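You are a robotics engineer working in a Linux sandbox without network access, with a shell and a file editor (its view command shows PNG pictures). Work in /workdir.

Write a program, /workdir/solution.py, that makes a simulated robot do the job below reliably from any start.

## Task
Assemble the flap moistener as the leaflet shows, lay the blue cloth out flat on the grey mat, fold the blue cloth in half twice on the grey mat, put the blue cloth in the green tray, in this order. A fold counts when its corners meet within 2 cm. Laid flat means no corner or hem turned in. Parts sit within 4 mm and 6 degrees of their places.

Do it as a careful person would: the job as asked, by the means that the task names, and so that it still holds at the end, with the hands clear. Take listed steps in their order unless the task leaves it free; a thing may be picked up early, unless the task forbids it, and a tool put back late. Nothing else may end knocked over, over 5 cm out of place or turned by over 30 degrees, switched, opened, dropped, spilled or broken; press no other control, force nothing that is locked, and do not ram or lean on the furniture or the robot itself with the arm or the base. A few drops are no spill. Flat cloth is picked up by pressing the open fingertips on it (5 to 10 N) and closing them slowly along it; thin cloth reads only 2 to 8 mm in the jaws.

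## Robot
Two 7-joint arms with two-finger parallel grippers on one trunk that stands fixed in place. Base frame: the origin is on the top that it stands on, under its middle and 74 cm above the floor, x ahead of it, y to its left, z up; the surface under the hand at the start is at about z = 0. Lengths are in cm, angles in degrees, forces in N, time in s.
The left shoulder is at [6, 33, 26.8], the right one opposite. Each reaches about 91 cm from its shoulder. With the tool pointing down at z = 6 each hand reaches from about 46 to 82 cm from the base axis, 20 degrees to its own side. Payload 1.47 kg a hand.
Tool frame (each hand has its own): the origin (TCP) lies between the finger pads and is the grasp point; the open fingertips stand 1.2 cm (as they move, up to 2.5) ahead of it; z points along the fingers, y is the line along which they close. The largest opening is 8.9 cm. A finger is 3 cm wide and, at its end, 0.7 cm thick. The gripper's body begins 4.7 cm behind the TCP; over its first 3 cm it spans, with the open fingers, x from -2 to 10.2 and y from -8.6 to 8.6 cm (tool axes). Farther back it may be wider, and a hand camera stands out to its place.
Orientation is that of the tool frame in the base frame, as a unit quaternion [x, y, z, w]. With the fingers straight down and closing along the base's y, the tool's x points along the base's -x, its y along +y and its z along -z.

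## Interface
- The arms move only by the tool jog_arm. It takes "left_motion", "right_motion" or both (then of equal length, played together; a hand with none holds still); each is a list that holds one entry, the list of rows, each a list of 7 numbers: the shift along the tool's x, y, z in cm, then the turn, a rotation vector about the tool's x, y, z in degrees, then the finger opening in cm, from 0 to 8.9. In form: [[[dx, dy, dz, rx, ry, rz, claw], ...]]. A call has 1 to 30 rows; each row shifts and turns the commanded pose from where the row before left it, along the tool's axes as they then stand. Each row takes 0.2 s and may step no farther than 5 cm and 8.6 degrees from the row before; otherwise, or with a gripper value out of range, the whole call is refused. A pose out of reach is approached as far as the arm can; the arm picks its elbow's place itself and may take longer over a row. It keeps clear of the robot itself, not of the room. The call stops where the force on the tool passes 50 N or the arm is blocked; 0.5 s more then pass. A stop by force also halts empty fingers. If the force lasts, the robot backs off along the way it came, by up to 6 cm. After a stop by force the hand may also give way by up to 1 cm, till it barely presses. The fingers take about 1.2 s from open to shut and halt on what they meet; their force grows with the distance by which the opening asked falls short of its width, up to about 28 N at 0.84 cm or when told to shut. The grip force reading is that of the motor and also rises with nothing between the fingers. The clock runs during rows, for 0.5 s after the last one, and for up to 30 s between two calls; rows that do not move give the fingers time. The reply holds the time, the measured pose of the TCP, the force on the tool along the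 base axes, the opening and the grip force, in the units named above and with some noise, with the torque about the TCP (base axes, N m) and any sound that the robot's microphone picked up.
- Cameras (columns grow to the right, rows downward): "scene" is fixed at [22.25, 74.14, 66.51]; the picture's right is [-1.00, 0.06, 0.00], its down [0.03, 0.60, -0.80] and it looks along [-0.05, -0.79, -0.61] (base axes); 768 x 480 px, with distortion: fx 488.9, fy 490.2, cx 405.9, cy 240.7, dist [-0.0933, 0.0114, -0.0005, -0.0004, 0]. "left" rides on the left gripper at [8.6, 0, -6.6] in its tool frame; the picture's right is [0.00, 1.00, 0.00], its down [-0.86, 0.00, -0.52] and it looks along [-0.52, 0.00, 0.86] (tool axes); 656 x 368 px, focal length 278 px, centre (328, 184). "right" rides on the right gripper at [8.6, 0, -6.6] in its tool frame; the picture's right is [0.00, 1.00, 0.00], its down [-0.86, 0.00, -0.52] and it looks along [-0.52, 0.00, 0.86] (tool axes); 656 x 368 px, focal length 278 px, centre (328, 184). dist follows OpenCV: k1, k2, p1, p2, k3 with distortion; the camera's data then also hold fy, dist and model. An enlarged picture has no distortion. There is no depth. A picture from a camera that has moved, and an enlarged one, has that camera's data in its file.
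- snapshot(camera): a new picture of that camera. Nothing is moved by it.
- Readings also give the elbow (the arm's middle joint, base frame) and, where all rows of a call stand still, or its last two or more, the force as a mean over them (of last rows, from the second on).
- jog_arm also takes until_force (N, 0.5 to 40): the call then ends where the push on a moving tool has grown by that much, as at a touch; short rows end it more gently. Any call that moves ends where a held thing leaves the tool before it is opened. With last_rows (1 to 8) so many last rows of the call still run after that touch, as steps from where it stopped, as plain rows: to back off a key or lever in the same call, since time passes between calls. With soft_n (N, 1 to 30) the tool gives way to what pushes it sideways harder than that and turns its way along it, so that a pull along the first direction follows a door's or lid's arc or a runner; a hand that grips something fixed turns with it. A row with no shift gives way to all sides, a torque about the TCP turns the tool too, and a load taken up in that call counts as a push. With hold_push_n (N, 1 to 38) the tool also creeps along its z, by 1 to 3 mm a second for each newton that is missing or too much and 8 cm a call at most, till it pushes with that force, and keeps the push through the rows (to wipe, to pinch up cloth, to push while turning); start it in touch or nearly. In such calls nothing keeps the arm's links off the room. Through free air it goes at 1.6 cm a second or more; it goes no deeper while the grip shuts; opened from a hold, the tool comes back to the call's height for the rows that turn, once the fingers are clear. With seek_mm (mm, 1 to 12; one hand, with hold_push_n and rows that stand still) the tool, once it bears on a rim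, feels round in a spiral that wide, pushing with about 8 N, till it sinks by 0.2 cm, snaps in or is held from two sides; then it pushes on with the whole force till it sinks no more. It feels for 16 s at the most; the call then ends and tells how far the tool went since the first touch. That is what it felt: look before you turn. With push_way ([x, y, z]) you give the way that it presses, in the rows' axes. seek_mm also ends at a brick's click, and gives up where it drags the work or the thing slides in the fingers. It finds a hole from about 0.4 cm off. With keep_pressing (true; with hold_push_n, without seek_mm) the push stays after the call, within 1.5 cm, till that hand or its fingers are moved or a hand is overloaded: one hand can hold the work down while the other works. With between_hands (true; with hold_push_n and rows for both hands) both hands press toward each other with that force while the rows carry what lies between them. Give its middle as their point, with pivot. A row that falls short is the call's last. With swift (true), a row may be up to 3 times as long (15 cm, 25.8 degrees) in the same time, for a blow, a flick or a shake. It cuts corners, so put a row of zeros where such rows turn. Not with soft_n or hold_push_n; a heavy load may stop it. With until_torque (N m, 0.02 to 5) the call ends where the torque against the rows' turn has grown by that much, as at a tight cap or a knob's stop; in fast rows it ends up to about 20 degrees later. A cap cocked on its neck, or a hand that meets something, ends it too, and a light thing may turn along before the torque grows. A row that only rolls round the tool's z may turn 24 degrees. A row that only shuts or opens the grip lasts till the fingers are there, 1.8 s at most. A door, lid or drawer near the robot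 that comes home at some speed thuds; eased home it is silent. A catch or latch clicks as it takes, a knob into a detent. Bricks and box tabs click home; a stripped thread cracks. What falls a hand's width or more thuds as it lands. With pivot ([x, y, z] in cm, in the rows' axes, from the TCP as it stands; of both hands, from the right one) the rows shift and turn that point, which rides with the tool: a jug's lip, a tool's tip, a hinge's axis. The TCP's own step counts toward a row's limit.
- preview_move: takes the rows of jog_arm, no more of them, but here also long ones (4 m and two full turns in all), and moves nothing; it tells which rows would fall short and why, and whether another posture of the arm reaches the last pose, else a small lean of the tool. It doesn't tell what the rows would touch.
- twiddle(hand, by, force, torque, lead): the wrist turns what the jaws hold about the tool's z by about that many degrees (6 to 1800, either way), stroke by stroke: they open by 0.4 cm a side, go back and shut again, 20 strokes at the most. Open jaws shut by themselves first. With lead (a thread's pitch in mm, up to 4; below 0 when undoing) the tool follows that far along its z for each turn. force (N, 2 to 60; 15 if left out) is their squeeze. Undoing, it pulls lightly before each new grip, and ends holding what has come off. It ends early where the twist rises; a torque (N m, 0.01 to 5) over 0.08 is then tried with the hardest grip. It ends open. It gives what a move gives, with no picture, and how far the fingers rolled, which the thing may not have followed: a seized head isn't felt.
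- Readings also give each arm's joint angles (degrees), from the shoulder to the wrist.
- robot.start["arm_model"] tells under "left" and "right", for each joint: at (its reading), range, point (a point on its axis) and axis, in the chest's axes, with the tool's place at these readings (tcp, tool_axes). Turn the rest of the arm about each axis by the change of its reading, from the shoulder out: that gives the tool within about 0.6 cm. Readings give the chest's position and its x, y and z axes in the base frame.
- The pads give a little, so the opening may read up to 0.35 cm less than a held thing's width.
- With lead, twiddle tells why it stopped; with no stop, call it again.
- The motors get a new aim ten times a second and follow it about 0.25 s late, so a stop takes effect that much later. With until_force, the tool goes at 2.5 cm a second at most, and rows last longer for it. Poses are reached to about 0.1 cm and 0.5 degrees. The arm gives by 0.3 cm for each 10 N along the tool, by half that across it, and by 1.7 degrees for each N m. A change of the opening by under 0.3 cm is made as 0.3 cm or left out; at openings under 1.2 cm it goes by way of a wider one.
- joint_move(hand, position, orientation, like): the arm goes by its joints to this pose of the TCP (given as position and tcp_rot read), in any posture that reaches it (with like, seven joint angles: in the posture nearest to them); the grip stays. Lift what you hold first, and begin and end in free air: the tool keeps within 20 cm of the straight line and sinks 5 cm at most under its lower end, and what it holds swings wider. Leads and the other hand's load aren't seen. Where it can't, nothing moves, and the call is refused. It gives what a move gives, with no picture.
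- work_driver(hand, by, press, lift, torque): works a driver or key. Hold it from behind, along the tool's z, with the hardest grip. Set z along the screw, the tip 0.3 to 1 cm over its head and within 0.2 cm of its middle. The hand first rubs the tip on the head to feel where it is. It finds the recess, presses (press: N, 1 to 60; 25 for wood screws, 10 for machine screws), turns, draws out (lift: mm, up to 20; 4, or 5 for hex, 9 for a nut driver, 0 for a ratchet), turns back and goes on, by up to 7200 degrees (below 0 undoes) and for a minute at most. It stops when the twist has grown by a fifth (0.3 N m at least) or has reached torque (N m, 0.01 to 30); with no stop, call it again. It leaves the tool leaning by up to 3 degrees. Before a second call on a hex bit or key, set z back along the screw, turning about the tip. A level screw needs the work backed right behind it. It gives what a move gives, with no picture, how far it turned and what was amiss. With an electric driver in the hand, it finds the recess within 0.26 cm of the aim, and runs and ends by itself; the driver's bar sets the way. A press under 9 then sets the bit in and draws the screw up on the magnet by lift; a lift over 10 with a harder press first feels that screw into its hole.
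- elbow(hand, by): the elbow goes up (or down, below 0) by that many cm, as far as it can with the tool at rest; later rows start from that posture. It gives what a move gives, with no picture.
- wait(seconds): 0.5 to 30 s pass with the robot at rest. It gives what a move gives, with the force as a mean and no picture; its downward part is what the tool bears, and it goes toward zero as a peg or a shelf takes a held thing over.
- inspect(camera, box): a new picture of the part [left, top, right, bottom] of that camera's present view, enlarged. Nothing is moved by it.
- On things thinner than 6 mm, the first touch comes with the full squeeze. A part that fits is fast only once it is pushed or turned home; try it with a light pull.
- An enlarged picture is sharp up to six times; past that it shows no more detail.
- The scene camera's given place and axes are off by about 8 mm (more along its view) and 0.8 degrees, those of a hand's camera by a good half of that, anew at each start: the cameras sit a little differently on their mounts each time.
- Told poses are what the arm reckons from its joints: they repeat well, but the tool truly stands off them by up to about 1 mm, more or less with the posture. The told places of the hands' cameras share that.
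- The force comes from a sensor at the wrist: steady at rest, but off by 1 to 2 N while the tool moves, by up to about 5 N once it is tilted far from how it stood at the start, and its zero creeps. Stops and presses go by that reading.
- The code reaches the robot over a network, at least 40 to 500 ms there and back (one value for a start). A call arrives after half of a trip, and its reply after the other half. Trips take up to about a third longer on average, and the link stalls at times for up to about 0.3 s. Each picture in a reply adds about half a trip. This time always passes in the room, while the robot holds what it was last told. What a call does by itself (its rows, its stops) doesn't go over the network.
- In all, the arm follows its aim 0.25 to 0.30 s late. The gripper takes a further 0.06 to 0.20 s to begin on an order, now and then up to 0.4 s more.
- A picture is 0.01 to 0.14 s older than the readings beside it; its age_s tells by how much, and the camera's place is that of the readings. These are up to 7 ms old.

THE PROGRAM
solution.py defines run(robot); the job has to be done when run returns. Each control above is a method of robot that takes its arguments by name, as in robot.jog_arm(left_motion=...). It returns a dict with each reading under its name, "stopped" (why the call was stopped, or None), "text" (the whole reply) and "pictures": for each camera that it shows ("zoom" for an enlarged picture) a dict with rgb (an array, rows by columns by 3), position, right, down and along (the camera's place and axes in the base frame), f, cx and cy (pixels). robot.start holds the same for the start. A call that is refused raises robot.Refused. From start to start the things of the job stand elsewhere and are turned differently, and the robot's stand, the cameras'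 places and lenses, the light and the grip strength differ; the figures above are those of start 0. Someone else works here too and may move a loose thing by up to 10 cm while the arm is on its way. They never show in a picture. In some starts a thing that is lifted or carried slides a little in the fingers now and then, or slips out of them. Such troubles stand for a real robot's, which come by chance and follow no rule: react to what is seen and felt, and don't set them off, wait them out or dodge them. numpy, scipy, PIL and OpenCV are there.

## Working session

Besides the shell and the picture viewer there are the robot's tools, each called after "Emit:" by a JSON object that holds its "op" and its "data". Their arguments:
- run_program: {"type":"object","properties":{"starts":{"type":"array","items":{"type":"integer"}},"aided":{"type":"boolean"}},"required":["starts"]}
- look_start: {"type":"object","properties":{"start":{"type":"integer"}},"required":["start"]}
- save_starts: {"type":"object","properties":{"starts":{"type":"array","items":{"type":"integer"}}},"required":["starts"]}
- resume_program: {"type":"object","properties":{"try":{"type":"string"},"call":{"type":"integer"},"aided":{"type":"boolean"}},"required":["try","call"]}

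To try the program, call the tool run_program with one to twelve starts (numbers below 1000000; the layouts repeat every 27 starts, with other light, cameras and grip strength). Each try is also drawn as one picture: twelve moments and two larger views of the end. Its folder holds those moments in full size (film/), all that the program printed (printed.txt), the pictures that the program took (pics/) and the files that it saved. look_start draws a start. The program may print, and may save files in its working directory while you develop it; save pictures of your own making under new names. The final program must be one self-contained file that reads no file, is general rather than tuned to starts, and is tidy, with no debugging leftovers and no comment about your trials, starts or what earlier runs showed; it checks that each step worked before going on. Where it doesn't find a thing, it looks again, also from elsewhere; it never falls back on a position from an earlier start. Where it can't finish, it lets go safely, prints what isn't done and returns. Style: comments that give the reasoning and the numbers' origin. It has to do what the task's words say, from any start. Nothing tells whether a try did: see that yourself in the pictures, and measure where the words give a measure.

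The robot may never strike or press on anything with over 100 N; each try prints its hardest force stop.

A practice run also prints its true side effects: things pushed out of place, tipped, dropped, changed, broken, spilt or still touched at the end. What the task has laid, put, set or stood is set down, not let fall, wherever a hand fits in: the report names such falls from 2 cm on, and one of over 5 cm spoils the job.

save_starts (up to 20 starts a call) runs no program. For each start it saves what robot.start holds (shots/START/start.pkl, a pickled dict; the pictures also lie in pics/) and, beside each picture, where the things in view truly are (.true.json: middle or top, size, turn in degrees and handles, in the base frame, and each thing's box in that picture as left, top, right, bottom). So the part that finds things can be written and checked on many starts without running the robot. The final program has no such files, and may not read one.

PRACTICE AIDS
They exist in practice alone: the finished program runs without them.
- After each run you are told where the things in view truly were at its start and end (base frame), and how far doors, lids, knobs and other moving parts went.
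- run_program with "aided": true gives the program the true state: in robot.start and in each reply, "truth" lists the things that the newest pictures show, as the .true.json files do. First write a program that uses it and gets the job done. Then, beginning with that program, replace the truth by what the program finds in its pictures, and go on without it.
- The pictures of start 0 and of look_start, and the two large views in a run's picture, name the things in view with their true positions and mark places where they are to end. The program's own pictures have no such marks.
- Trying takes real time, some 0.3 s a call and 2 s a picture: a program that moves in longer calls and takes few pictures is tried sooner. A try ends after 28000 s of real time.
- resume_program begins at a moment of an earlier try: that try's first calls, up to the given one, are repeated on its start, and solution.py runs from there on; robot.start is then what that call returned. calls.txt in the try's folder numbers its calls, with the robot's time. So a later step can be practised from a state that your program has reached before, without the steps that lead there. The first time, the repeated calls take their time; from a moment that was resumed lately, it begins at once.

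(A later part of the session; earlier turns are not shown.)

Emit:
{"op": "run_program", "data": {"starts": [1,5,7,10,11,13,14,15,16,19,21,23], "aided": true}}

```text
start 1: the program ran to its end; ended at 773 s after 312 calls; force stops 0; side effects: none; picture: runs/073_start1/film.png
truly, at the start (base frame, cm): moistener foot middle [19.8, -6.2, 0.8], turned -89.0 degrees; blue well middle [42.1, -23.9, 2.6], turned -5.0 degrees; felt wick middle [42.5, -6.4, 0.9], turned 162.0 degrees; white roller middle [27.7, -20.9, 2.2], turned -4.0 degrees; steel collar middle [14.1, -21.6, 0.6], turned -102.0 degrees; blue cloth middle [25.2, 21.4, 2.3], its own corners [[20.6, 22.4, 0.1], [25.5, 10.9, 0.2], [22.1, 20.7, 4.4], [19.8, 28.8, 0.1]], 22% lying open; grey mat top [28.3, 19.0, 0.0], turned -90.0 degrees; green tray top [26.7, -42.4, 0.4], turned -93.0 degrees; roller chock middle [27.9, -20.9, 0.6], turned -94.0 degrees; moistener leaflet middle [62.1, -18.4, 13.3], turned -82.0 degrees; green tray middle [26.7, -42.4, 1.1], turned -93.0 degrees
truly, at the end (base frame, cm): moistener foot middle [19.8, -6.2, 0.8], turned -89.0 degrees; blue well middle [42.1, -23.9, 2.6], turned -5.0 degrees; felt wick middle [42.5, -6.4, 0.9], turned 162.0 degrees; white roller middle [27.7, -20.9, 2.2], turned -4.0 degrees; steel collar middle [14.1, -21.6, 0.6], turned -102.0 degrees; blue cloth middle [37.6, 19.2, 0.2], its own corners [[46.0, 5.7, 1.3], [42.0, 33.2, 0.3], [42.1, 33.8, 0.1], [43.4, 8.3, 0.3]], 51% lying open; grey mat top [28.3, 19.0, 0.0], turned -90.0 degrees; green tray top [26.7, -42.4, 0.4], turned -93.0 degrees; folded yellow t-shirt middle [30.6, 53.8, 3.0], turned -89.0 degrees; yellow t-shirt middle [28.8, 54.4, 5.2],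 its own corners (two of the hem, then the upper outer ends) [[38.5, 57.5, 4.9], [38.2, 51.0, 5.5], [31.6, 48.8, 5.0], [31.0, 60.0, 5.0]], the middle of its top edge [38.7, 54.5, 4.7], 28% lying open; folded yellow t-shirt middle [30.1, 54.2, 1.0], turned -91.0 degrees; moistener leaflet middle [62.1, -18.4, 13.3], turned -82.0 degrees; roller chock middle [27.9, -20.9, 0.6], turned -94.0 degrees

start 5: the program ran to its end; ended at 781 s after 321 calls; force stops 0; side effects: none; picture: runs/073_start5/film.png
truly, at the start (base frame, cm): moistener foot middle [26.2, -7.3, 0.8], turned -179.0 degrees; blue well middle [2.9, -14.0, 2.6], turned 49.0 degrees; felt wick middle [38.6, -19.2, 0.9], turned -36.0 degrees; white roller middle [18.2, -21.0, 2.2], turned 0.0 degrees; steel collar middle [40.1, -7.5, 0.6], turned -83.0 degrees; blue cloth middle [28.6, 22.8, 2.3], its own corners [[25.7, 25.3, 0.1], [28.1, 12.7, 0.9], [26.0, 23.3, 5.3], [24.8, 31.8, 0.1]], 22% lying open; grey mat top [28.3, 19.0, 0.0], turned -90.0 degrees; green tray top [28.0, -43.8, 0.4], turned -89.0 degrees; moistener leaflet middle [58.1, -16.3, 13.3], turned -89.0 degrees; roller chock middle [18.3, -21.0, 0.6], turned -91.0 degrees; green tray middle [28.0, -43.8, 1.1], turned -89.0 degrees
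truly, at the end (base frame, cm): moistener foot middle [26.2, -7.3, 0.8], turned -179.0 degrees; blue well middle [2.9, -14.0, 2.6], turned 49.0 degrees; white roller middle [18.2, -21.0, 2.2], turned 0.0 degrees; steel collar middle [40.1, -7.5, 0.6], turned -83.0 degrees; blue cloth middle [35.5, 21.2, 0.2], its own corners [[29.6, 7.0, 0.1], [29.5, 33.9, 0.1], [28.6, 35.0, 2.0], [29.7, 7.2, 1.7]], 51% lying open; grey mat top [28.3, 19.0, 0.0], turned -90.0 degrees; folded yellow t-shirt middle [30.6, 53.8, 3.0], turned -89.0 degrees; yellow t-shirt middle [28.8, 54.4, 5.2], its own corners (two of the hem, then the upper outer ends) [[38.5, 57.5, 4.9], [38.2, 51.0, 5.5], [31.6, 48.8, 5.0], [31.0, 60.0, 5.0]], the middle of its top edge [38.7, 54.5, 4.7], 28% lying open; folded yellow t-shirt middle [30.1, 54.2, 1.0], turned -91.0 degrees; roller chock middle [18.3, -21.0, 0.6], turned -91.0 degrees; moistener leaflet middle [58.1, -16.3, 13.3], turned -89.0 degrees

start 7: the program ran to its end; ended at 729 s after 315 calls; force stops 0; side effects: none; picture: runs/073_start7/film.png
truly, at the start (base frame, cm): moistener foot middle [15.9, -9.1, 0.8], turned 7.0 degrees; blue well middle [22.3, -25.0, 2.6], turned -87.0 degrees; felt wick middle [14.9, -18.8, 0.9], turned 72.0 degrees; white roller middle [30.6, -25.0, 2.2], turned 1.0 degrees; steel collar middle [36.5, -11.7, 0.6], turned 3.0 degrees; blue cloth middle [29.0, 23.1, 2.5], its own corners [[24.0, 24.8, 0.5], [27.3, 12.5, 0.3], [23.8, 21.7, 5.0], [27.1, 31.2, 0.1]], 20% lying open; green tray top [27.0, -43.2, 0.4], turned -82.0 degrees; moistener leaflet middle [58.3, -12.1, 13.3], turned -83.0 degrees; roller chock middle [30.8, -25.0, 0.6], turned -90.0 degrees; green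 tray middle [27.0, -43.2, 1.1], turned -82.0 degrees
truly, at the end (base frame, cm): moistener foot middle [15.9, -9.1, 0.8], turned 7.0 degrees; blue well middle [22.3, -25.0, 2.6], turned -87.0 degrees; felt wick middle [14.9, -18.8, 0.9], turned 72.0 degrees; white roller middle [30.6, -25.0, 2.2], turned 1.0 degrees; steel collar middle [36.5, -11.7, 0.6], turned 3.0 degrees; blue cloth middle [33.5, 20.5, 0.6], its own corners [[24.6, 26.9, 0.1], [28.9, 34.2, 2.2], [28.8, 6.8, 0.4], [25.6, 10.4, 0.1]], 48% lying open; grey mat top [28.3, 19.0, 0.0], turned -90.0 degrees; green tray top [27.0, -43.2, 0.4], turned -82.0 degrees; folded yellow t-shirt middle [30.6, 53.8, 3.0], turned -89.0 degrees; yellow t-shirt middle [28.8, 54.4, 5.2], its own corners (two of the hem, then the upper outer ends) [[38.5, 57.5, 4.9], [38.2, 51.0, 5.5], [31.6, 48.8, 5.0], [31.0, 60.0, 5.0]], the middle of its top edge [38.7, 54.5, 4.7], 28% lying open; folded yellow t-shirt middle [30.1, 54.2, 1.0], turned -91.0 degrees; moistener leaflet middle [58.3, -12.1, 13.3], turned -83.0 degrees; roller chock middle [30.8, -25.0, 0.6], turned -90.0 degrees
cloth: stopped in row 4 (left hand): the held thing left the tool

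start 10: the program ran to its end; ended at 777 s after 332 calls; force stops 0; side effects: none; picture: runs/073_start10/film.png
truly, at the start (base frame, cm): moistener foot middle [25.0, -9.8, 0.8], turned -98.0 degrees; felt wick middle [13.7, -7.3, 0.9], turned 178.0 degrees; white roller middle [35.8, -23.5, 2.2], turned -15.0 degrees; steel collar middle [37.3, -5.6, 0.6], turned 117.0 degrees; blue cloth middle [34.1, 21.0, 2.4], its own corners [[30.1, 22.6, 0.9], [30.6, 11.4, 0.2], [27.6, 20.2, 3.1], [32.0, 29.0, 0.1]], 20% lying open; grey mat top [28.3, 19.0, 0.0], turned -90.0 degrees; roller chock middle [35.9, -23.5, 0.6], turned -105.0 degrees; moistener leaflet middle [66.6, -17.5, 13.3], turned -91.0 degrees; green tray middle [27.9, -43.5, 1.1], turned -96.0 degrees; light switch rocker middle [77.4, -56.0, 45.3], turned to 7.0 degrees (shut -7.0, open 7.0)
truly, at the end (base frame, cm): moistener foot middle [25.0, -9.8, 0.8], turned -98.0 degrees; blue well middle [13.6, -22.6, 2.6], turned 20.0 degrees; felt wick middle [13.7, -7.3, 0.9], turned 178.0 degrees; white roller middle [35.8, -23.5, 2.2], turned -15.0 degrees; steel collar middle [37.3, -5.6, 0.6], turned 117.0 degrees; blue cloth middle [38.9, 18.7, 0.3], its own corners [[45.8, 32.4, 0.6], [43.0, 33.6, 0.6], [45.9, 5.7, 0.1], [45.8, 5.4, 1.1]], 52% lying open; grey mat top [28.3, 19.0, 0.0], turned -90.0 degrees; green tray top [27.9, -43.5, 0.4], turned -96.0 degrees; folded yellow t-shirt middle [30.6, 53.8, 3.0], turned -89.0 degrees; yellow t-shirt middle [28.8, 54.4, 5.2], its own corners (two of the hem, then the upper outer ends) [[38.5, 57.5, 4.9], [38.2, 51.0, 5.5], [31.6, 48.9, 5.0], [30.9, 60.0, 5.0]], the middle of its top edge [38.7, 54.5, 4.7], 28% lying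 open; folded yellow t-shirt middle [30.1, 54.2, 1.0], turned -91.0 degrees; roller chock middle [35.9, -23.5, 0.6], turned -105.0 degrees; moistener leaflet middle [66.6, -17.5, 13.3], turned -91.0 degrees; green tray middle [27.9, -43.5, 1.1], turned -96.0 degrees
truly, parts that move: light switch rocker turns from -7 (shut) to 7 (open) degrees: 7 at the start, 7 to 7 on the way, 7 at the end

start 11: the program ran to its end; ended at 786 s after 321 calls; force stops 0; side effects: blotting cloth is still touched; picture: runs/073_start11/film.png
truly, at the start (base frame, cm): moistener foot middle [23.6, -11.7, 0.8], turned -170.0 degrees; blue well middle [42.4, -24.7, 2.6], turned 147.0 degrees; felt wick middle [7.2, -19.4, 0.9], turned 45.0 degrees; white roller middle [26.8, -24.9, 2.2], turned -5.0 degrees; steel collar middle [38.2, -8.8, 0.6], turned -111.0 degrees; blue cloth middle [24.7, 22.6, 2.1], its own corners [[20.3, 21.7, 0.1], [25.9, 11.3, 0.6], [21.8, 22.0, 4.9], [20.5, 32.9, 0.3]], 27% lying open; grey mat top [28.3, 19.0, 0.0], turned -90.0 degrees; green tray top [31.8, -42.2, 0.4], turned -87.0 degrees; moistener leaflet middle [59.2, -14.8, 13.3], turned -89.0 degrees; roller chock middle [27.0, -24.9, 0.6], turned -96.0 degrees; green tray middle [31.8, -42.2, 1.1], turned -87.0 degrees
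truly, at the end (base frame, cm): moistener foot middle [23.6, -11.7, 0.8], turned -170.0 degrees; blue well middle [42.4, -24.7, 2.6], turned 147.0 degrees; felt wick middle [7.2, -19.4, 0.9], turned 45.0 degrees; white roller middle [26.8, -24.9, 2.2], turned -5.0 degrees; steel collar middle [38.2, -8.8, 0.6], turned -111.0 degrees; blue cloth middle [39.4, 25.0, 1.1], its own corners [[47.9, 37.3, 0.5], [46.6, 36.5, 6.3], [44.4, 11.1, 0.1], [42.9, 11.0, 0.3]], 48% lying open; grey mat top [28.3, 19.0, 0.0], turned -90.0 degrees; green tray top [31.8, -42.2, 0.4], turned -87.0 degrees; folded yellow t-shirt middle [30.6, 53.8, 3.0], turned -89.0 degrees; yellow t-shirt middle [28.8, 54.4, 5.2], its own corners (two of the hem, then the upper outer ends) [[38.5, 57.5, 4.9], [38.2, 51.0, 5.5], [31.6, 48.8, 5.0], [31.0, 60.0, 5.0]], the middle of its top edge [38.7, 54.5, 4.7], 28% lying open; folded yellow t-shirt middle [30.1, 54.2, 1.0], turned -91.0 degrees; moistener leaflet middle [59.3, -14.8, 13.3], turned -89.0 degrees; roller chock middle [27.0, -24.9, 0.6], turned -96.0 degrees

start 13: the program ran to its end; ended at 805 s after 301 calls; force stops 0; side effects: none; picture: runs/073_start13/film.png
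truly, at the start (base frame, cm): moistener foot middle [11.2, -6.9, 0.8], turned -97.0 degrees; blue well middle [21.1, -21.2, 2.6], turned -96.0 degrees; felt wick middle [6.6, -19.4, 0.9], turned 94.0 degrees; white roller middle [28.4, -27.7, 2.2], turned -5.0 degrees; steel collar middle [36.2, -7.3, 0.6], turned 14.0 degrees; blue cloth middle [25.8, 22.7, 2.3], its own corners [[21.4, 24.4, 0.4], [24.5, 12.3, 0.2], [22.0, 21.9, 4.5], [22.3, 32.1, 0.1]], 22% lying open; grey mat top [28.3, 19.0, 0.0], turned -90.0 degrees; green tray top [34.4, -45.7, 0.4], turned -90.0 degrees; green tray middle [34.4, -45.7, 1.1], turned -90.0 degrees; roller chock middle [28.6, -27.7, 0.6], turned -96.0 degrees; moistener leaflet middle [63.9, -14.8, 13.3], turned -88.0 degrees
truly, at the end (base frame, cm): moistener foot middle [11.2, -6.9, 0.8], turned -97.0 degrees; blue well middle [21.1, -21.2, 2.6], turned -96.0 degrees; felt wick middle [6.6, -19.4, 0.9], turned 94.0 degrees; white roller middle [28.4, -27.7, 2.2], turned -5.0 degrees; steel collar middle [36.2, -7.3, 0.6], turned 14.0 degrees; blue cloth middle [37.5, 23.5, 0.3], its own corners [[43.1, 9.3, 0.1], [42.6, 10.4, 0.3], [44.7, 37.0, 1.3], [42.4, 35.4, 0.5]], 50% lying open; grey mat top [28.3, 19.0, 0.0], turned -90.0 degrees; green tray top [34.4, -45.7, 0.4], turned -90.0 degrees; folded yellow t-shirt middle [30.6, 53.8, 3.0], turned -89.0 degrees; yellow t-shirt middle [28.8, 54.4, 5.2], its own corners (two of the hem, then the upper outer ends) [[38.5, 57.5, 4.9], [38.2, 51.0, 5.5], [31.6, 48.8, 5.0], [31.0, 60.0, 5.0]], the middle of its top edge [38.7, 54.5, 4.7], 28% lying open; folded yellow t-shirt middle [30.1, 54.2, 1.0], turned -91.0 degrees; moistener leaflet middle [63.9, -14.8, 13.3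], turned -88.0 degrees; roller chock middle [28.6, -27.7, 0.6], turned -96.0 degrees

start 14: the program ran to its end; ended at 681 s after 302 calls; force stops 0; side effects: none; picture: runs/073_start14/film.png
truly, at the start (base frame, cm): moistener foot middle [21.6, -11.6, 0.8], turned 76.0 degrees; blue well middle [9.7, -15.9, 2.6], turned -48.0 degrees; felt wick middle [47.6, -2.2, 0.9], turned 162.0 degrees; white roller middle [35.9, -23.3, 2.2], turned 13.0 degrees; steel collar middle [34.4, -10.2, 0.6], turned -97.0 degrees; blue cloth middle [31.3, 22.1, 2.2], its own corners [[26.9, 23.0, 0.2], [28.1, 11.1, 0.2], [27.2, 22.6, 4.8], [26.1, 30.6, 0.1]], 26% lying open; grey mat top [28.3, 19.0, 0.0], turned -90.0 degrees; green tray top [27.9, -44.0, 0.4], turned -93.0 degrees; moistener leaflet middle [63.8, -21.9, 13.3], turned -92.0 degrees; roller chock middle [36.0, -23.2, 0.6], turned -78.0 degrees; green tray middle [27.9, -44.0, 1.1], turned -93.0 degrees; light switch rocker middle [77.3, -56.0, 45.3], turned to 7.0 degrees (shut -7.0, open 7.0)
truly, at the end (base frame, cm): moistener foot middle [21.6, -11.6, 0.8], turned 76.0 degrees; blue well middle [9.7, -15.9, 2.6], turned -48.0 degrees; felt wick middle [47.6, -2.2, 0.9], turned 162.0 degrees; white roller middle [35.9, -23.3, 2.2], turned 13.0 degrees; steel collar middle [34.4, -10.2, 0.6], turned -97.0 degrees; blue cloth middle [36.1, 21.7, 0.2], its own corners [[29.5, 35.7, 1.0], [29.8, 35.8, 0.1], [29.3, 7.7, 0.1], [29.4, 7.6, 0.2]], 53% lying open; grey mat top [28.3, 19.0, 0.0], turned -90.0 degrees; green tray top [27.9, -44.0, 0.4], turned -93.0 degrees; folded yellow t-shirt middle [30.6, 53.8, 3.0], turned -89.0 degrees; yellow t-shirt middle [28.8, 54.4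, 5.2], its own corners (two of the hem, then the upper outer ends) [[38.5, 57.5, 4.9], [38.2, 51.0, 5.5], [31.6, 48.8, 5.0], [31.0, 60.0, 5.0]], the middle of its top edge [38.7, 54.5, 4.7], 28% lying open; folded yellow t-shirt middle [30.1, 54.2, 1.0], turned -91.0 degrees; roller chock middle [36.0, -23.2, 0.6], turned -78.0 degrees; moistener leaflet middle [63.8, -21.9, 13.3], turned -92.0 degrees
truly, parts that move: light switch rocker turns from -7 (shut) to 7 (open) degrees: 7 at the start, 7 to 7 on the way, 7 at the end

start 15: the program ran to its end; ended at 756 s after 314 calls; force stops 0; side effects: none; picture: runs/073_start15/film.png
truly, at the start (base frame, cm): moistener foot middle [16.9, -5.3, 0.8], turned -115.0 degrees; blue well middle [4.6, -11.0, 2.6], turned -70.0 degrees; felt wick middle [44.3, -8.3, 0.9], turned -24.0 degrees; white roller middle [32.4, -24.0, 2.2], turned 16.0 degrees; steel collar middle [33.6, -6.8, 0.6], turned 83.0 degrees; blue cloth middle [25.4, 22.5, 2.5], its own corners [[21.5, 25.0, 0.1], [22.7, 12.0, 0.2], [21.7, 23.0, 3.9], [26.9, 35.5, 0.1]], 24% lying open; grey mat top [28.3, 19.0, 0.0], turned -90.0 degrees; moistener leaflet middle [60.6, -14.5, 13.3], turned -92.0 degrees; roller chock middle [32.5, -23.9, 0.6], turned -75.0 degrees; green tray middle [28.8, -43.8, 1.1], turned -97.0 degrees
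truly, at the end (base frame, cm): moistener foot middle [16.9, -5.3, 0.8], turned -115.0 degrees; blue well middle [4.6, -11.0, 2.6], turned -70.0 degrees; felt wick middle [44.3, -8.3, 0.9], turned -24.0 degrees; white roller middle [32.4, -24.0, 2.2], turned 16.0 degrees; steel collar middle [33.6, -6.8, 0.6], turned 83.0 degrees; blue cloth middle [42.6, 23.0, 0.3], its own corners [[49.6, 35.3, 0.4], [47.9, 36.7, 1.7], [50.1, 10.3, 0.7], [46.9, 7.8, 1.4]], 51% lying open; grey mat top [28.3, 19.0, 0.0], turned -90.0 degrees; green tray top [28.8, -43.8, 0.4], turned -97.0 degrees; folded yellow t-shirt middle [30.6, 53.8, 3.0], turned -89.0 degrees; yellow t-shirt middle [28.8, 54.4, 5.2], its own corners (two of the hem, then the upper outer ends) [[38.5, 57.5, 4.9], [38.2, 51.0, 5.5], [31.6, 48.8, 5.0], [31.0, 60.0, 5.0]], the middle of its top edge [38.7, 54.5, 4.7], 28% lying open; folded yellow t-shirt middle [30.1, 54.2, 1.0], turned -91.0 degrees; moistener leaflet middle [60.6, -14.5, 13.3], turned -92.0 degrees; roller chock middle [32.5, -23.9, 0.6], turned -75.0 degrees
cloth: stopped in row 25 (right hand): the held thing left the tool

start 16: the program ran to its end; ended at 802 s after 316 calls; force stops 0; side effects: none; picture: runs/073_start16/film.png
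truly, at the start (base frame, cm): moistener foot middle [16.3, -11.0, 0.8], turned -131.0 degrees; blue well middle [21.5, -27.7, 2.6], turned -81.0 degrees; felt wick middle [3.3, -21.1, 0.9], turned -158.0 degrees; white roller middle [31.7, -27.0, 2.2], turned 24.0 degrees; steel collar middle [31.3, -8.2, 0.6], turned -19.0 degrees; blue cloth middle [25.3, 23.3, 2.3], its own corners [[20.9, 25.2, 0.1], [23.0, 12.5, 0.2], [19.3, 22.8, 4.5], [23.5, 34.8, 0.1]], 23% lying open; green tray top [32.4, -45.1, 0.4], turned -88.0 degrees; moistener leaflet middle [66.7, -18.4, 13.3], turned -90.0 degrees; roller chock middle [31.8, -26.9, 0.6], turned -67.0 degrees; green tray middle [32.4, -45.1, 1.1], turned -88.0 degrees
truly, at the end (base frame, cm): moistener foot middle [16.3, -11.0, 0.8], turned -131.0 degrees; blue well middle [21.5, -27.7, 2.6], turned -81.0 degrees; felt wick middle [3.3, -21.1, 0.9], turned -158.0 degrees; white roller middle [31.7, -27.0, 2.2], turned 24.0 degrees; steel collar middle [31.3, -8.2, 0.6], turned -19.0 degrees; blue cloth middle [36.5, 20.6, 0.3], its own corners [[29.8, 6.6, 1.8], [31.0, 8.0, 0.1], [30.2, 34.9, 0.1], [29.9, 33.6, 2.0]], 52% lying open; grey mat top [28.3, 19.0, 0.0], turned -90.0 degrees; yellow t-shirt middle [28.8, 54.4, 5.2], its own corners (two of the hem, then the upper outer ends) [[38.5, 57.5, 4.9], [38.2, 51.0, 5.5], [31.6, 48.8, 5.0], [31.0, 60.0, 5.0]], the middle of its top edge [38.7, 54.5, 4.7], 28% lying open; folded yellow t-shirt middle [30.6, 53.8, 3.0], turned -89.0 degrees; folded yellow t-shirt middle [30.1, 54.2, 1.0], turned -91.0 degrees; roller chock middle [31.8, -26.9, 0.6], turned -67.0 degrees; moistener leaflet middle [66.7, -18.4, 13.3], turned -90.0 degrees

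start 19: the program ran to its end; ended at 755 s after 309 calls; force stops 0; side effects: none; picture: runs/073_start19/film.png
truly, at the start (base frame, cm): moistener foot middle [26.6, -10.8, 0.8], turned -168.0 degrees; blue well middle [15.2, -22.6, 2.6], turned -116.0 degrees; felt wick middle [35.9, -24.7, 0.9], turned 96.0 degrees; white roller middle [28.5, -26.7, 2.2], turned 17.0 degrees; steel collar middle [41.6, -7.7, 0.6], turned -32.0 degrees; green tray top [26.9, -45.1, 0.4], turned -90.0 degrees; moistener leaflet middle [65.4, -18.2, 13.3], turned -86.0 degrees; roller chock middle [28.6, -26.6, 0.6], turned -73.0 degrees; green tray middle [26.9, -45.1, 1.1], turned -90.0 degrees
truly, at the end (base frame, cm): moistener foot middle [26.6, -10.8, 0.8], turned -168.0 degrees; blue well middle [15.2, -22.6, 2.6], turned -116.0 degrees; felt wick middle [35.9, -24.7, 0.9], turned 96.0 degrees; white roller middle [28.5, -26.7, 2.2], turned 17.0 degrees; steel collar middle [41.6, -7.7, 0.6], turned -32.0 degrees; blue cloth middle [37.1, 21.8, 0.3], its own corners [[43.2, 7.9, 0.4], [42.8, 9.3, 0.3], [43.7, 35.7, 1.6], [41.0, 33.7, 0.1]], 50% lying open; grey mat top [28.3, 19.0, 0.0], turned -90.0 degrees; green tray top [26.9, -45.1, 0.4], turned -90.0 degrees; folded yellow t-shirt middle [30.6, 53.8, 3.0], turned -89.0 degrees; yellow t-shirt middle [28.8, 54.4, 5.2], its own corners (two of the hem, then the upper outer ends) [[38.5, 57.5, 4.9], [38.2, 51.0, 5.5], [31.6, 48.8, 5.0], [31.0, 60.0, 5.0]], the middle of its top edge [38.7, 54.5, 4.7], 28% lying open; folded yellow t-shirt middle [30.1, 54.2, 1.0], turned -91.0 degrees; roller chock middle [28.6, -26.6, 0.6], turned -73.0 degrees; moistener leaflet middle [65.4,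 -18.2, 13.3], turned -86.0 degrees; green tray middle [26.9, -45.1, 1.1], turned -90.0 degrees

start 21: the program ran to its end; ended at 861 s after 315 calls; force stops 0; side effects: none; picture: runs/073_start21/film.png
truly, at the start (base frame, cm): moistener foot middle [11.3, -8.0, 0.8], turned -108.0 degrees; blue well middle [19.5, -21.3, 2.6], turned 32.0 degrees; felt wick middle [43.1, -11.3, 0.9], turned 94.0 degrees; white roller middle [32.1, -25.8, 2.2], turned 29.0 degrees; steel collar middle [29.5, -10.0, 0.6], turned -170.0 degrees; blue cloth middle [28.9, 18.6, 2.7], its own corners [[24.4, 19.4, 0.1], [30.7, 7.9, 0.2], [23.3, 17.4, 4.6], [25.7, 30.3, 0.1]], 23% lying open; moistener leaflet middle [62.0, -19.1, 13.3], turned -78.0 degrees; roller chock middle [32.3, -25.8, 0.6], turned -61.0 degrees; green tray middle [28.3, -43.4, 1.1], turned -93.0 degrees
truly, at the end (base frame, cm): moistener foot middle [11.3, -8.0, 0.8], turned -108.0 degrees; blue well middle [19.5, -21.3, 2.6], turned 32.0 degrees; felt wick middle [43.1, -11.3, 0.9], turned 94.0 degrees; white roller middle [32.1, -25.8, 2.2], turned 29.0 degrees; steel collar middle [29.5, -10.0, 0.6], turned -170.0 degrees; blue cloth middle [40.1, 25.7, 0.2], its own corners [[45.5, 11.3, 0.4], [46.9, 38.6, 1.2], [48.0, 39.1, 0.1], [43.4, 12.7, 0.1]], 51% lying open; grey mat top [28.3, 19.0, 0.0], turned -90.0 degrees; green tray top [28.3, -43.4, 0.4], turned -93.0 degrees; folded yellow t-shirt middle [30.6, 53.8, 3.0], turned -89.0 degrees; yellow t-shirt middle [28.8, 54.4, 5.2], its own corners (two of the hem, then the upper outer ends) [[38.5, 57.5, 4.9], [38.2, 51.0, 5.5], [31.6, 48.9, 5.0], [30.9, 60.0, 5.0]], the middle of its top edge [38.7, 54.5,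 4.7], 28% lying open; folded yellow t-shirt middle [30.1, 54.2, 1.0], turned -91.0 degrees; moistener leaflet middle [62.0, -19.1, 13.3], turned -78.0 degrees; roller chock middle [32.3, -25.8, 0.6], turned -61.0 degrees

start 23: the program ran to its end; ended at 809 s after 302 calls; force stops 0; side effects: none; picture: runs/073_start23/film.png
truly, at the start (base frame, cm): moistener foot middle [16.4, -10.3, 0.8], turned -79.0 degrees; blue well middle [18.7, -26.7, 2.6], turned 178.0 degrees; felt wick middle [28.8, -12.5, 0.9], turned 130.0 degrees; white roller middle [32.9, -23.1, 2.2], turned -3.0 degrees; steel collar middle [40.0, -10.8, 0.6], turned -140.0 degrees; blue cloth middle [27.6, 22.7, 2.5], its own corners [[23.8, 23.4, 1.0], [26.3, 12.1, 0.2], [24.0, 23.7, 5.5], [24.5, 33.7, 0.1]], 24% lying open; grey mat top [28.3, 19.0, 0.0], turned -90.0 degrees; green tray top [31.5, -43.7, 0.4], turned -93.0 degrees; roller chock middle [33.1, -23.1, 0.6], turned -93.0 degrees; moistener leaflet middle [63.1, -15.7, 13.3], turned -80.0 degrees; green tray middle [31.5, -43.7, 1.1], turned -93.0 degrees
truly, at the end (base frame, cm): moistener foot middle [16.4, -10.3, 0.8], turned -79.0 degrees; blue well middle [18.7, -26.7, 2.6], turned 178.0 degrees; felt wick middle [28.8, -12.5, 0.9], turned 130.0 degrees; white roller middle [32.9, -23.1, 2.2], turned -3.0 degrees; steel collar middle [40.0, -10.8, 0.6], turned -140.0 degrees; blue cloth middle [36.1, 21.5, 0.3], its own corners [[43.6, 35.1, 0.1], [41.6, 7.7, 1.8], [41.7, 7.2, 0.9], [41.8, 34.8, 0.1]], 51% lying open; grey mat top [28.3, 19.0, 0.0], turned -90.0 degrees; green tray top [31.5, -43.7, 0.4], turned -93.0 degrees; folded yellow t-shirt middle [30.6, 53.8, 3.0], turned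 -89.0 degrees; yellow t-shirt middle [28.8, 54.4, 5.2], its own corners (two of the hem, then the upper outer ends) [[38.5, 57.5, 4.9], [38.2, 51.0, 5.5], [31.6, 48.8, 5.0], [31.0, 60.0, 5.0]], the middle of its top edge [38.7, 54.5, 4.7], 28% lying open; folded yellow t-shirt middle [30.1, 54.2, 1.0], turned -91.0 degrees; moistener leaflet middle [63.1, -15.7, 13.3], turned -80.0 degrees; roller chock middle [33.1, -23.1, 0.6], turned -93.0 degrees; green tray middle [31.5, -43.7, 1.1], turned -93.0 degrees
```

```bash
cd /workdir; grep -h TRIAL runs/073*/log.txt | awk '{print $3,$4}' | sort | uniq -c; for d in runs/073*; do echo "== ${d#*start}"; grep TRIAL $d/log.txt | sed 's/TRIAL //; s/  */ /g; s/\[ /[/g' | cut -d'|' -f1; done
```

```text
      2 A MISS
     24 A ok
     11 B MISS
     15 B ok
     25 C ok
      3 D MISS
     23 D ok
== 1
185 A MISS l jaws 0.21 0.21 before [0.6 2.9] [0.9 0.1] after [5.6 3.6] [5.6 0.1] 
206 B ok l jaws 0.21 0.21 before [0.6 0.9] [0.1 0.7] after [5.6 5.6] [5. 5.8] 
224 C ok l jaws 0.36 0.36 before [0.3 2.6] [0.5 0.1] after [7.3 7.4] [6.5 4.9] 
239 D ok l jaws 0.24 0.24 before [0.7 0.8] [0.7 0.5] after [5.6 5.7] [6.1 6. ] 
256 B MISS r jaws 0.24 0.21 before [0.7 4.5] [0.2 0.4] after [5.6 4.3] [5.3 0.1] 
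271 C ok l jaws 0.33 0.33 before [1.1 1. ] [0.2 0.6] after [7.3 7.2] [5.4 5.7] 
289 D ok r jaws 0.33 0.27 before [0.5 3.9] [1.5 0.3] after [5.6 5.5] [7.5 4.2] 
304 A ok l jaws 0.24 0.24 before [1.1 1.4] [0.4 0.5] after [5.6 5.6] [6.1 5.4] 
== 10
205 D ok l jaws 0.28 0.28 before [0.6 1.5] [0.1 2.1] after [5.7 5.7] [5. 7.7] 
226 A ok l jaws 0.25 0.25 before [1.2 0.3] [1.1 0.5] after [5.6 5.9] [6.4 7.9] 
244 B MISS l jaws 0.25 0.20 before [1.2 1.4] [0.1 2.1] after [1.9 5.7] [0.1 7.4] 
258 C ok l jaws 0.33 0.33 before [0.8 1.6] [0.7 0.4] after [7.4 7.4] [6.6 5.7] 
277 A ok l jaws 0.28 0.28 before [1.1 1.1] [0.1 1.9] after [5.7 5.7] [5.1 7.8] 
291 B MISS l jaws 0.20 0.20 before [0.6 3.1] [0.3 0.1] after [5.7 2.2] [6.2 0.1] 
309 C ok l jaws 0.35 0.35 before [1. 0.9] [0.1 1.7] after [7.4 7.4] [5.2 7.2] 
324 D ok l jaws 0.20 0.20 before [1.9 0.6] [0.7 0.5] after [5.7 6. ] [5.2 6. ] 
== 11
161 A ok l jaws 0.42 0.34 before [0.3 0.7] [0.2 0.2] after [5.4 5.3] [6.1 5.6] 
182 B MISS l jaws 0.23 0.19 before [1.4 2.1] [0.1 1.8] after [1.9 5.8] [0.4 7.2] 
200 C ok l jaws 0.42 0.42 before [0.1 0.6] [0.2 0.1] after [7.5 7.5] [5.3 5.5] 
215 D ok l jaws 0.23 0.23 before [1.4 1.7] [0.3 1.9] after [5.8 5.8] [5.2 7.4] 
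233 B MISS l jaws 0.19 0.19 before [0.5 2.7] [0.1 0.1] after [5.8 3.1] [5. 0.1] 
247 C ok l jaws 0.27 0.27 before [1.3 1. ] [1.9 0.1] after [7.5 7.5] [7.5 5.4] 
266 D MISS l jaws 0.19 0.19 before [0.2 2.5] [0.1 0.1] after [5.8 2.4] [5. 0.1] 
280 A ok l jaws 0.30 0.27 before [1.1 1.4] [0.1 1.2] after [5.6 5.7] [5. 6.4] 
298 C ok l jaws 0.42 0.42 before [0.7 1.9] [0.1 0.2] after [7.3 7.4] [5.1 5. ] 
313 D ok l jaws 0.46 0.30 before [0.8 1.8] [0.8 1.3] after [5.7 5.8] [5.7 6.3] 
== 13
206 B MISS l jaws 0.29 0.23 before [0.8 1. ] [0.6 0.1] after [5.6 2. ] [6. 0.1] 
227 C ok l jaws 0.52 0.49 before [0.7 3.3] [0.1 0.4] after [7.1 7.2] [5.4 5.9] 
246 D ok l jaws 0.36 0.36 before [1.4 1.6] [0.1 0.5] after [5.6 5.6] [5.4 6.1] 
260 A MISS l jaws 0.20 0.20 before [0.5 4.2] [0.1 0.6] after [5.6 4.3] [5.3 0.9] 
278 C ok l jaws 0.36 0.36 before [1.2 1.4] [0.1 0.6] after [7.1 7.3] [4.8 5.6] 
293 D MISS l jaws 0.29 0.23 before [0.3 3.8] [0.6 0.5] after [5.6 3.5] [6.4 0.6] 
== 14
142 C ok r jaws 0.41 0.41 before [0.4 0.4] [0.1 0.2] after [7.1 7. ] [5.2 5.6] 
164 D ok l jaws 0.28 0.28 before [0.4 0.9] [1.5 0.1] after [5.3 5.2] [7.3 5.3] 
182 A ok r jaws 0.32 0.32 before [0.5 1.1] [0.1 0.1] after [5.2 5.3] [5.1 5.7] 
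197 B ok l jaws 0.28 0.28 before [0.3 2.1] [1.1 0.1] after [5.4 5.3] [7. 5.2] 
214 D ok r jaws 0.28 0.28 before [0.4 0.9] [0.1 0.1] after [5.2 5.2] [5.1 5.1] 
229 A ok l jaws 0.32 0.28 before [0.4 2.2] [1. 0.1] after [5.4 5.3] [7.2 5.2] 
246 B ok r jaws 0.28 0.28 before [0.4 0.8] [0.1 0.1] after [5.2 5.3] [5.2 5.4] 
261 C ok l jaws 0.32 0.32 before [0.3 2.1] [1. 0.1] after [7.1 6.9] [7.8 5.1] 
280 A ok r jaws 0.32 0.32 before [0.4 0.9] [0.1 0.1] after [5.3 5.3] [5.2 5.2] 
294 B ok l jaws 0.28 0.28 before [0.5 2.4] [1.2 0.1] after [5.4 4.7] [7.5 4.6] 
== 15
132 D ok l jaws 0.28 0.28 before [0.8 1. ] [1.1 0.7] after [5.7 5.7] [6.7 7. ] 
153 A ok l jaws 0.24 0.24 before [1.1 1.7] [0.8 0.1] after [5.5 5.6] [6.1 5.2] 
171 B ok l jaws 0.24 0.24 before [0.3 0.8] [0.6 0.5] after [5.7 5.7] [6.2 5.7] 
185 C ok l jaws 0.32 0.32 before [0.9 1.3] [0.6 0.1] after [7.2 6.6] [6. 4.9] 
204 A ok l jaws 0.16 0.12 before [1.3 2.4] [0.4 1. ] after [5.7 5.7] [5.3 5. ] 
218 B MISS l jaws 0.24 0.24 before [2.2 1.7] [1. 0.8] after [5.6 2.5] [5.8 0.8] 
235 C ok r jaws 0.32 0.28 before [2.6 2.5] [0.5 0.9] after [7.3 7.4] [5.4 7.4] 
251 D MISS l jaws 0.16 0.16 before [2.8 2.5] [1.3 0.7] after [5.6 2.5] [6. 0.9] 
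269 B ok l jaws 0.24 0.24 before [0.9 1.2] [1.8 0.6] after [5.5 5.5] [8.1 5.7] 
287 C ok l jaws 0.36 0.36 before [1. 0.8] [1.4 0.7] after [7.3 7.1] [7.2 5.8] 
306 D ok l jaws 0.36 0.36 before [0.9 1.6] [0.4 1.8] after [5.5 5.7] [5.7 7.3] 
== 16
188 A ok l jaws 0.23 0.23 before [1. 1.7] [0.1 2. ] after [5.2 5.3] [5.4 7.2] 
209 B ok r jaws 0.23 0.23 before [1.8 2. ] [2.7 1.1] after [5.5 5.3] [7.6 6.2] 
228 C ok r jaws 0.28 0.23 before [0.7 1.8] [2.3 0.6] after [7.2 7.1] [9. 6.7] 
243 D ok l jaws 0.23 0.23 before [0.9 1.3] [0.2 1.9] after [5.3 5.4] [5.6 7.7] 
260 B ok l jaws 0.28 0.23 before [0.7 1.2] [0.1 1.8] after [5.3 5.4] [5.2 7.8] 
276 C ok r jaws 0.39 0.28 before [0.2 1.5] [1.4 0.1] after [7.2 7.1] [7.5 5.2] 
293 D ok l jaws 0.28 0.28 before [1. 1.4] [0.1 1.9] after [5.3 5.3] [5.1 7.7] 
308 A ok r jaws 0.23 0.23 before [0.6 2.9] [1.1 0.1] after [5.4 5.3] [7.4 5.1] 
== 19
182 B MISS l jaws 0.29 0.29 before [0.4 0.7] [0.1 0.3] after [1.6 5.7] [0.4 4.9] 
203 C ok l jaws 0.36 0.36 before [0.7 1.1] [0.1 2. ] after [7.3 7.2] [5.1 8.9] 
222 D ok l jaws 0.36 0.32 before [0.5 3.7] [0.3 0.2] after [5.7 5.9] [5.3 4.5] 
236 A ok l jaws 0.32 0.29 before [0.7 4.2] [1.9 0.1] after [5.7 5.3] [7.1 3.8] 
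254 C ok l jaws 0.32 0.32 before [0.7 3.5] [0.1 0.2] after [6.9 7.4] [4.8 4.9] 
269 D ok l jaws 0.32 0.29 before [0.4 2.8] [2.1 0.1] after [5.6 5.4] [7.6 3.7] 
287 A ok l jaws 0.32 0.32 before [0.8 2.4] [0.7 0.3] after [5.7 5.8] [5.8 5.8] 
301 B MISS l jaws 0.22 0.22 before [0.6 4.3] [1.8 0.1] after [5.6 4.4] [6.8 0.1] 
== 21
156 C ok l jaws 0.39 0.39 before [0.4 0.6] [0.6 0.1] after [7.2 7.2] [5.7 5.2] 
178 D ok l jaws 0.39 0.39 before [0.4 0.9] [0.1 0.9] after [5.4 5.5] [5. 6.1] 
196 A ok l jaws 0.31 0.31 before [0.3 2.6] [0.1 0.1] after [5.6 5.7] [5.6 5. ] 
210 B ok l jaws 0.31 0.31 before [0.3 1.5] [0.1 1.4] after [5.5 5.5] [5.1 6.7] 
228 D ok l jaws 0.28 0.28 before [0.2 2.3] [0.2 0.1] after [5.7 5.5] [5.1 4.5] 
242 A ok l jaws 0.31 0.31 before [0.4 1.1] [0.1 1. ] after [5.5 5.5] [5.4 7. ] 
260 B ok l jaws 0.28 0.28 before [0.2 2.5] [0.2 0.1] after [5.6 4.9] [5.2 4.1] 
274 C ok l jaws 0.31 0.31 before [0.5 1.2] [0.1 1. ] after [7.3 7.3] [5.6 8. ] 
293 A ok l jaws 0.36 0.31 before [0.3 2.4] [0.3 0.1] after [5.7 5.3] [5.8 4.4] 
307 B ok l jaws 0.28 0.28 before [0.7 1.3] [0.1 0.9] after [5.4 5.4] [5.2 6.5] 
== 23
208 D ok l jaws 0.29 0.29 before [1.1 2.4] [0.9 1.9] after [5.6 5.7] [6.3 7.4] 
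229 A ok l jaws 0.31 0.29 before [1.1 1.3] [0.6 0.4] after [5.8 5.7] [6.8 5.7] 
247 B ok l jaws 0.31 0.31 before [1.2 1.3] [0.9 1.8] after [5.6 5.7] [5.9 7.2] 
261 C ok l jaws 0.36 0.36 before [0.2 0.9] [0.8 0.2] after [7.2 7.3] [7.7 5.3] 
280 A ok l jaws 0.36 0.31 before [0.9 1.2] [0.8 1.7] after [5.7 5.8] [6.6 7.8] 
294 B ok l jaws 0.31 0.29 before [0.4 2.6] [0.4 0.6] after [5.5 5.5] [6.5 5.7] 
== 5
160 B MISS r jaws 0.19 0.19 before [0.4 1.4] [0.1 2. ] after [1.6 5.4] [0.4 7.4] 
182 C ok r jaws 0.40 0.35 before [0.5 0.5] [1.9 0.1] after [7.3 7.3] [9.2 5. ] 
201 D ok r jaws 0.29 0.29 before [0.7 0.9] [0.3 1.8] after [5.3 5.3] [5.7 7.8] 
216 A ok l jaws 0.32 0.32 before [0.4 1.8] [2.2 0.1] after [5.5 4.5] [7.9 5. ] 
234 C ok l jaws 0.32 0.32 before [0.2 2. ] [1.6 0.1] after [7.1 6.9] [8.9 5.3] 
249 D ok r jaws 0.29 0.29 before [0.5 0.7] [0.2 1.7] after [5.3 5.3] [5.6 7.7] 
267 A ok l jaws 0.29 0.29 before [0.2 2.3] [1.4 0.1] after [5.4 5.2] [7.9 5.2] 
281 B ok r jaws 0.35 0.32 before [0.9 1.1] [0.1 1.8] after [5.3 5.5] [5.2 8.1] 
299 D ok l jaws 0.29 0.29 before [0.1 2. ] [1.6 0.1] after [5.4 4.4] [7.9 5.1] 
313 A ok r jaws 0.29 0.29 before [0.6 0.9] [0.1 1.8] after [5.3 5.4] [5.1 8. ] 
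== 7
188 C ok r jaws 0.31 0.27 before [0.9 1.1] [0.1 0.1] after [7. 7.] [5.5 5.3] 
210 D ok l jaws 0.35 0.35 before [1.4 2.6] [1.9 1.9] after [5.4 5.4] [5.5 5.5] 
228 A ok l jaws 0.31 0.31 before [0.3 2.3] [0.1 0.8] after [5.4 5.4] [6. 5.5] 
242 B ok r jaws 0.31 0.27 before [1. 1.5] [0.1 0.2] after [5.2 5.2] [5.2 5.6] 
260 D ok l jaws 0.27 0.23 before [0.4 2.5] [0.1 0.7] after [5.4 3.7] [5.9 1.8] 
274 A ok r jaws 0.35 0.31 before [0.9 1.4] [0.1 0.5] after [5.3 5.4] [5.2 5.9] 
291 B MISS r jaws 0.27 0.27 before [0.9 3.6] [0.1 0.3] after [5.5 3.7] [5.2 0.5] 
306 C ok l jaws 0.39 0.39 before [1.8 3.4] [1.5 0.1] after [7.1 5.2] [6.6 5.1] 
```

```bash
cd /workdir; for d in runs/073*; do echo "== ${d#*start}"; grep -E "EARS|spread [0-9]|halve|trail" $d/log.txt | sed 's/EARS strokes /s/; s/[0-3]:ok [^ ]* *//g; s/spread //; s/ bed.*//; s/(.*s)//' | tr '\n' '|' | sed 's/  */ /g'; echo; done
```

```text
== 1
42 trail |57 38 False True |80 28 False True |83 s0 A0.97 1:pleat 1.1/0.9/0.8 3:under 2.3/4.0/0.1|103 s1 A0.99 3:under 1.8/3.4/0.1|110 s2 A1.00 3:under 1.7/3.6/0.1|128 28 True True |132 s0 A0.97 2:up 2.5/3.5/2.8 3:up 2.5/4.9/0.9|146 s1 A0.99 |155 s1 A1.01 |
== 10
35 trail |51 38 False True |73 28 False True |93 28 False True |96 s0 A0.98 1:pleat 1.5/1.7/1.1 3:under 2.1/4.1/0.1|115 s1 A0.99 1:pleat 1.3/0.9/0.4 3:under 2.0/3.9/0.1|129 s2 A0.98 3:under 2.0/3.6/0.1|151 28 True True |154 s0 A0.99 1:pleat 1.9/2.0/0.7 3:up 2.1/3.3/1.2|175 s1 A1.00 |
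== 11
34 trail |51 38 False True |68 28 False True |81 28 False False |98 28 False True |102 s0 A0.97 1:up 1.7/2.6/1.1 3:pleat 2.6/1.8/0.1|115 s1 A0.97 |122 s2 A0.98 |131 s2 A0.99 |
== 13
34 trail |49 38 False True |65 28 False True |68 s0 A0.97 1:pleat 1.5/1.4/0.3 |83 s1 A0.98 |83 28 True False |101 28 True True |105 s0 A0.97 1:pleat 1.9/2.1/0.9 3:pleat 1.4/2.1/0.1|126 s1 A0.99 3:under 1.6/3.1/0.1|135 s2 A0.99 3:under 1.6/3.3/0.1|135 28 True False |157 28 True True |161 s0 A0.98 0:up 1.5/2.4/2.6 3:up 3.3/4.0/0.2|177 s1 A1.00 3:up 1.9/3.2/1.1|
== 14
35 trail |51 38 False True |77 28 False True |80 s0 A0.97 1:pleat 1.1/0.8/0.8 3:pleat 2.0/2.0/0.1|99 s1 A0.99 |106 s2 A1.01 |113 s2 A1.01 |
== 15
34 trail |52 38 False True |81 s0 A0.98 1:pleat 1.2/1.4/1.0 3:pleat 1.8/1.6/0.1|95 s1 A0.99 |102 s1 A1.00 |
== 16
34 trail |51 38 False True |72 28 False True |75 s0 A0.97 0:under 2.4/3.8/0.1 1:under 3.4/3.6/0.1 3:under 1.8/3.0/0.1|95 s1 A0.97 0:under 1.4/2.3/0.1 1:under 3.0/3.6/0.1 3:under 1.4/2.5/0.1|115 s2 A0.98 0:under 1.2/2.2/0.1 1:under 3.1/3.6/0.1 3:under 1.4/2.5/0.1|133 28 True True |136 s0 A0.98 1:up 1.5/2.0/1.5 3:up 2.0/3.2/0.3|150 s1 A0.99 |158 s1 A1.00 |
== 19
34 trail |49 38 False True |66 28 False True |69 s0 A0.97 0:under 2.1/3.1/0.1 3:under 2.0/3.2/0.1|89 s1 A0.97 1:pleat 1.3/1.1/0.2 3:under 1.7/2.8/0.1|102 s2 A0.97 1:pleat 1.5/1.3/0.1 3:under 1.5/2.5/0.1|123 28 True True |126 s0 A0.98 1:pleat 1.1/0.7/0.1 3:up 2.0/3.2/0.4|141 s1 A0.99 |152 s1 A1.01 |
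== 21
35 trail |54 38 False True |72 28 False True |92 28 False True |95 s0 A0.98 |109 s1 A0.99 |117 s1 A1.00 |126 s1 A1.00 |
== 23
35 trail |51 38 False True |69 trail |84 trail |99 38 False True |117 28 False True |121 s0 A0.97 1:under 2.1/3.1/0.1 2:pleat 1.5/1.7/1.3 |135 s1 A0.98 1:under 1.5/2.5/0.1 |142 s2 A0.98 1:under 1.5/2.4/0.1 |159 28 True True |162 s0 A0.98 1:up 1.7/3.0/0.8 |178 s1 A0.98 3:pleat 1.1/0.9/0.1|
== 5
35 trail |51 38 False True |54 28 False False |68 28 False True |71 s0 A0.97 3:under 2.1/2.8/0.1|80 s1 A0.98 3:under 1.6/2.9/0.1|89 s2 A0.98 3:under 1.6/2.9/0.1|103 28 True True |106 s0 A0.97 2:up 1.6/2.6/2.6 3:up 2.3/3.6/1.3|121 s1 A0.99 |131 s1 A1.00 |
== 7
35 trail |69 trail |83 trail |98 38 False True |116 28 False True |137 28 False True |140 s0 A1.00 1:under 2.6/5.6/0.1 3:under 1.9/2.3/0.1|160 s1 A1.00 1:under 2.1/4.2/0.1 |
```

```bash
cd /workdir/dev
cat crop.py | cut -c1-200; cat t_room.py | cut -c1-220; grep -h TRIAL ../runs/073_start{5,10,13,19}/log.txt | grep "o5\|o7" | cut -d'|' -f2 | sed 's/  */ /g'
```

```text
from tops import *
# crop.py cols scale run:n ... : ortho close-ups with raised contrast
rb=type('R',(),{})(); rb.start=pickle.load(open('/workdir/shots/1/start.pkl','rb')); rig=Rig(rb); ims=[];lab=[]; H=float(os.environ.get('H',11))
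for a in sys.argv[3:]:
    run,ns=a.split(':'); run='/workdir/runs/'+run; M=pickle.load(open(run+'/mounts.pkl','rb')); T=None
    for d in pics(run):
        for t in d['truth'] or []:
            if t['name']=='blue cloth': T=t
        h=d['tag']
        if h in HANDS and str(d['n']) in ns.split(','):
            rig.take(d['read']); rig.arms[h].mount[:]=M[h]; v=View(d['pic'],rig.arms[h],[]); c=np.array(T['centre'][:2])
            if os.environ.get('RAW'): im=np.ascontiguousarray(v.rgb[...,::-1]); P=lambda k:v.project(np.array(k)).astype(int).tolist()
            else:
                ch=Chart(c,H,H/180); im=np.nan_to_num(np.dstack([ch.lay(v,np.float32(v.rgb[...,k]),0.8) for k in (2,1,0)])); P=lambda k:((v.on_level(v.project(np.array(k)),0.8)[:2]-c+H)/ch.step).astyp
            g=v.rgb[navy(v)>0.8][:,::-1].mean(0); im=np.ascontiguousarray(np.clip((im-g)*2+140,0,255).astype(np.uint8))
            for i,k in enumerate(T['own_corners']): cv2.circle(im,P(k),3,(0,0,255),1); cv2.putText(im,str(i),(P(k)[0]+5,P(k)[1]),0,0.4,(0,255,255),1)
            ims.append(im); lab.append('%s %d'%(run.split('start')[1],d['n']))
mont(ims,int(sys.argv[1]),'/workdir/view/a.png',float(sys.argv[2]),lab)
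# offline: a run's room, and the outline at one of its looks
from draw import *
from tops import pics
def room_of(run,n=None):
    run='/workdir/runs/'+run; rb=type('R',(),{})(); rb.start=pickle.load(open('/workdir/shots/1/start.pkl','rb')); rig=Rig(rb)
    for k,(c,d) in pickle.load(open(run+'/room.pkl','rb')).items(): o=object.__new__(globals()[c]); o.__dict__=d; rig.obstacles[k]=o
    mat=pickle.load(open(run+'/mat.pkl','rb'))[0]; M=pickle.load(open(run+'/mounts.pkl','rb')); job=Folder(rig,mat,mat); out=None
    for d in pics(run) if n else ():
        if d['n']==n:
            rig.take(d['read']); h=d['tag']; rig.arms[h].mount[:]=M[h]; job.views=[job.masked(View(d['pic'],rig.arms[h],[]))]; out=trace_cloth(job.views,(28,0),72,0.2)[0]; out=trace_cloth(job.views,out.centre,36,0.2)[0]
    return rig,mat,job,out
def survey_views(run):
    run='/workdir/runs/'+run; rb=type('R',(),{})(); rb.start=pickle.load(open('/workdir/shots/1/start.pkl','rb')); rig=Rig(rb); M=pickle.load(open(run+'/mounts.pkl','rb')); vs=[]; T={}
    for d in pics(run):
        for t in d['truth'] or []: T.setdefault(t['name'],t)
        h=d['tag']
        if h in HANDS and d['pic']['position'][2]>44 and d['n']<42 and len(vs)==(d['n']-4)//3*2+(d['n']-4)%3-1:
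            rig.take(d['read']); arm=rig.arms[h]; arm.mount[:]=M[h]; o=rig.other(arm)
            vs.append(View(d['pic'],arm,np.vstack([MAST,arm.spheres(arm.q,arm.opening)[0][arm.link_of<=4],*o.spheres(o.q,o.opening)])))
    return vs,T
 o5.6 f12 x-4.1 [0.4 1.4][0.1 2. ] o3.4 f9 x-3.3 [0.8 1.3][0.1 2. ] o1.6 f4 x-1.7 [2.4 2.6][0.1 2.2] o0.2 f7 x1.1 [4.1 3.7][0.1 2.3]
 o7.2 f8 x-4.3 [0.5 0.2][2.2 0.1] o3.7 f9 x-3.5 [2.7 1.7][3.7 0.2] o1.7 f8 x-2.1 [5.1 4.4][4.4 0.1] o0.4 f7 x-0.3 [5.1 5.9][4.3 0.1]
 o5.5 f7 x-3.1 [0.4 1.5][0.1 2.1] o3.3 f10 x-1.0 [0.9 1.8][0.1 2.1] o1.8 f6 x1.0 [2.6 3.4][0.1 2.4] o0.3 f8 x1.7 [4.2 4.1][0.1 2.8]
 o5.5 f10 x-1.5 [0.7 0.1][0.9 0.7] o3.4 f7 x-2.6 [1.1 0.4][1. 0.8] o1.8 f7 x-2.6 [2.2 1.4][1.1 1.6] o0.2 f7 x-0.5 [3.9 3.8][1.4 3.2]
 o5.6 f8 x-2.9 [0.7 1. ][0.6 0.1] o3.4 f8 x-2.5 [0.7 1. ][0.6 0.1] o1.8 f6 x-0.9 [2.4 2.4][0.6 0.1] o0.3 f8 x2.3 [4. 4.1][1. 0.1]
 o7.1 f10 x-4.8 [0.3 3.3][0.4 0.4] o3.9 f10 x-4.3 [1.5 3.3][0.2 0.5] o1.8 f8 x-3.5 [4.1 4.7][0.3 1. ] o0.5 f7 x-2.4 [5.7 5.7][0.3 0.8]
 o5.5 f8 x-3.8 [0.4 0.6][0.1 0.2] o3.4 f8 x-4.7 [0.5 0.7][0.1 0.3] o1.8 f6 x-3.9 [2.4 2.4][0.1 0.1] o0.3 f6 x-1.4 [4. 4.1][0.1 0.1]
 o7.1 f10 x-3.6 [0.6 1.4][0.1 2.4] o3.8 f1 x-0.6 [1.8 2.2][0.1 3.3] o1.8 f7 x-2.4 [4.2 4.7][0.2 3.7] o0.4 f7 x-0.5 [5.9 5.2][0.1 3.8]
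```

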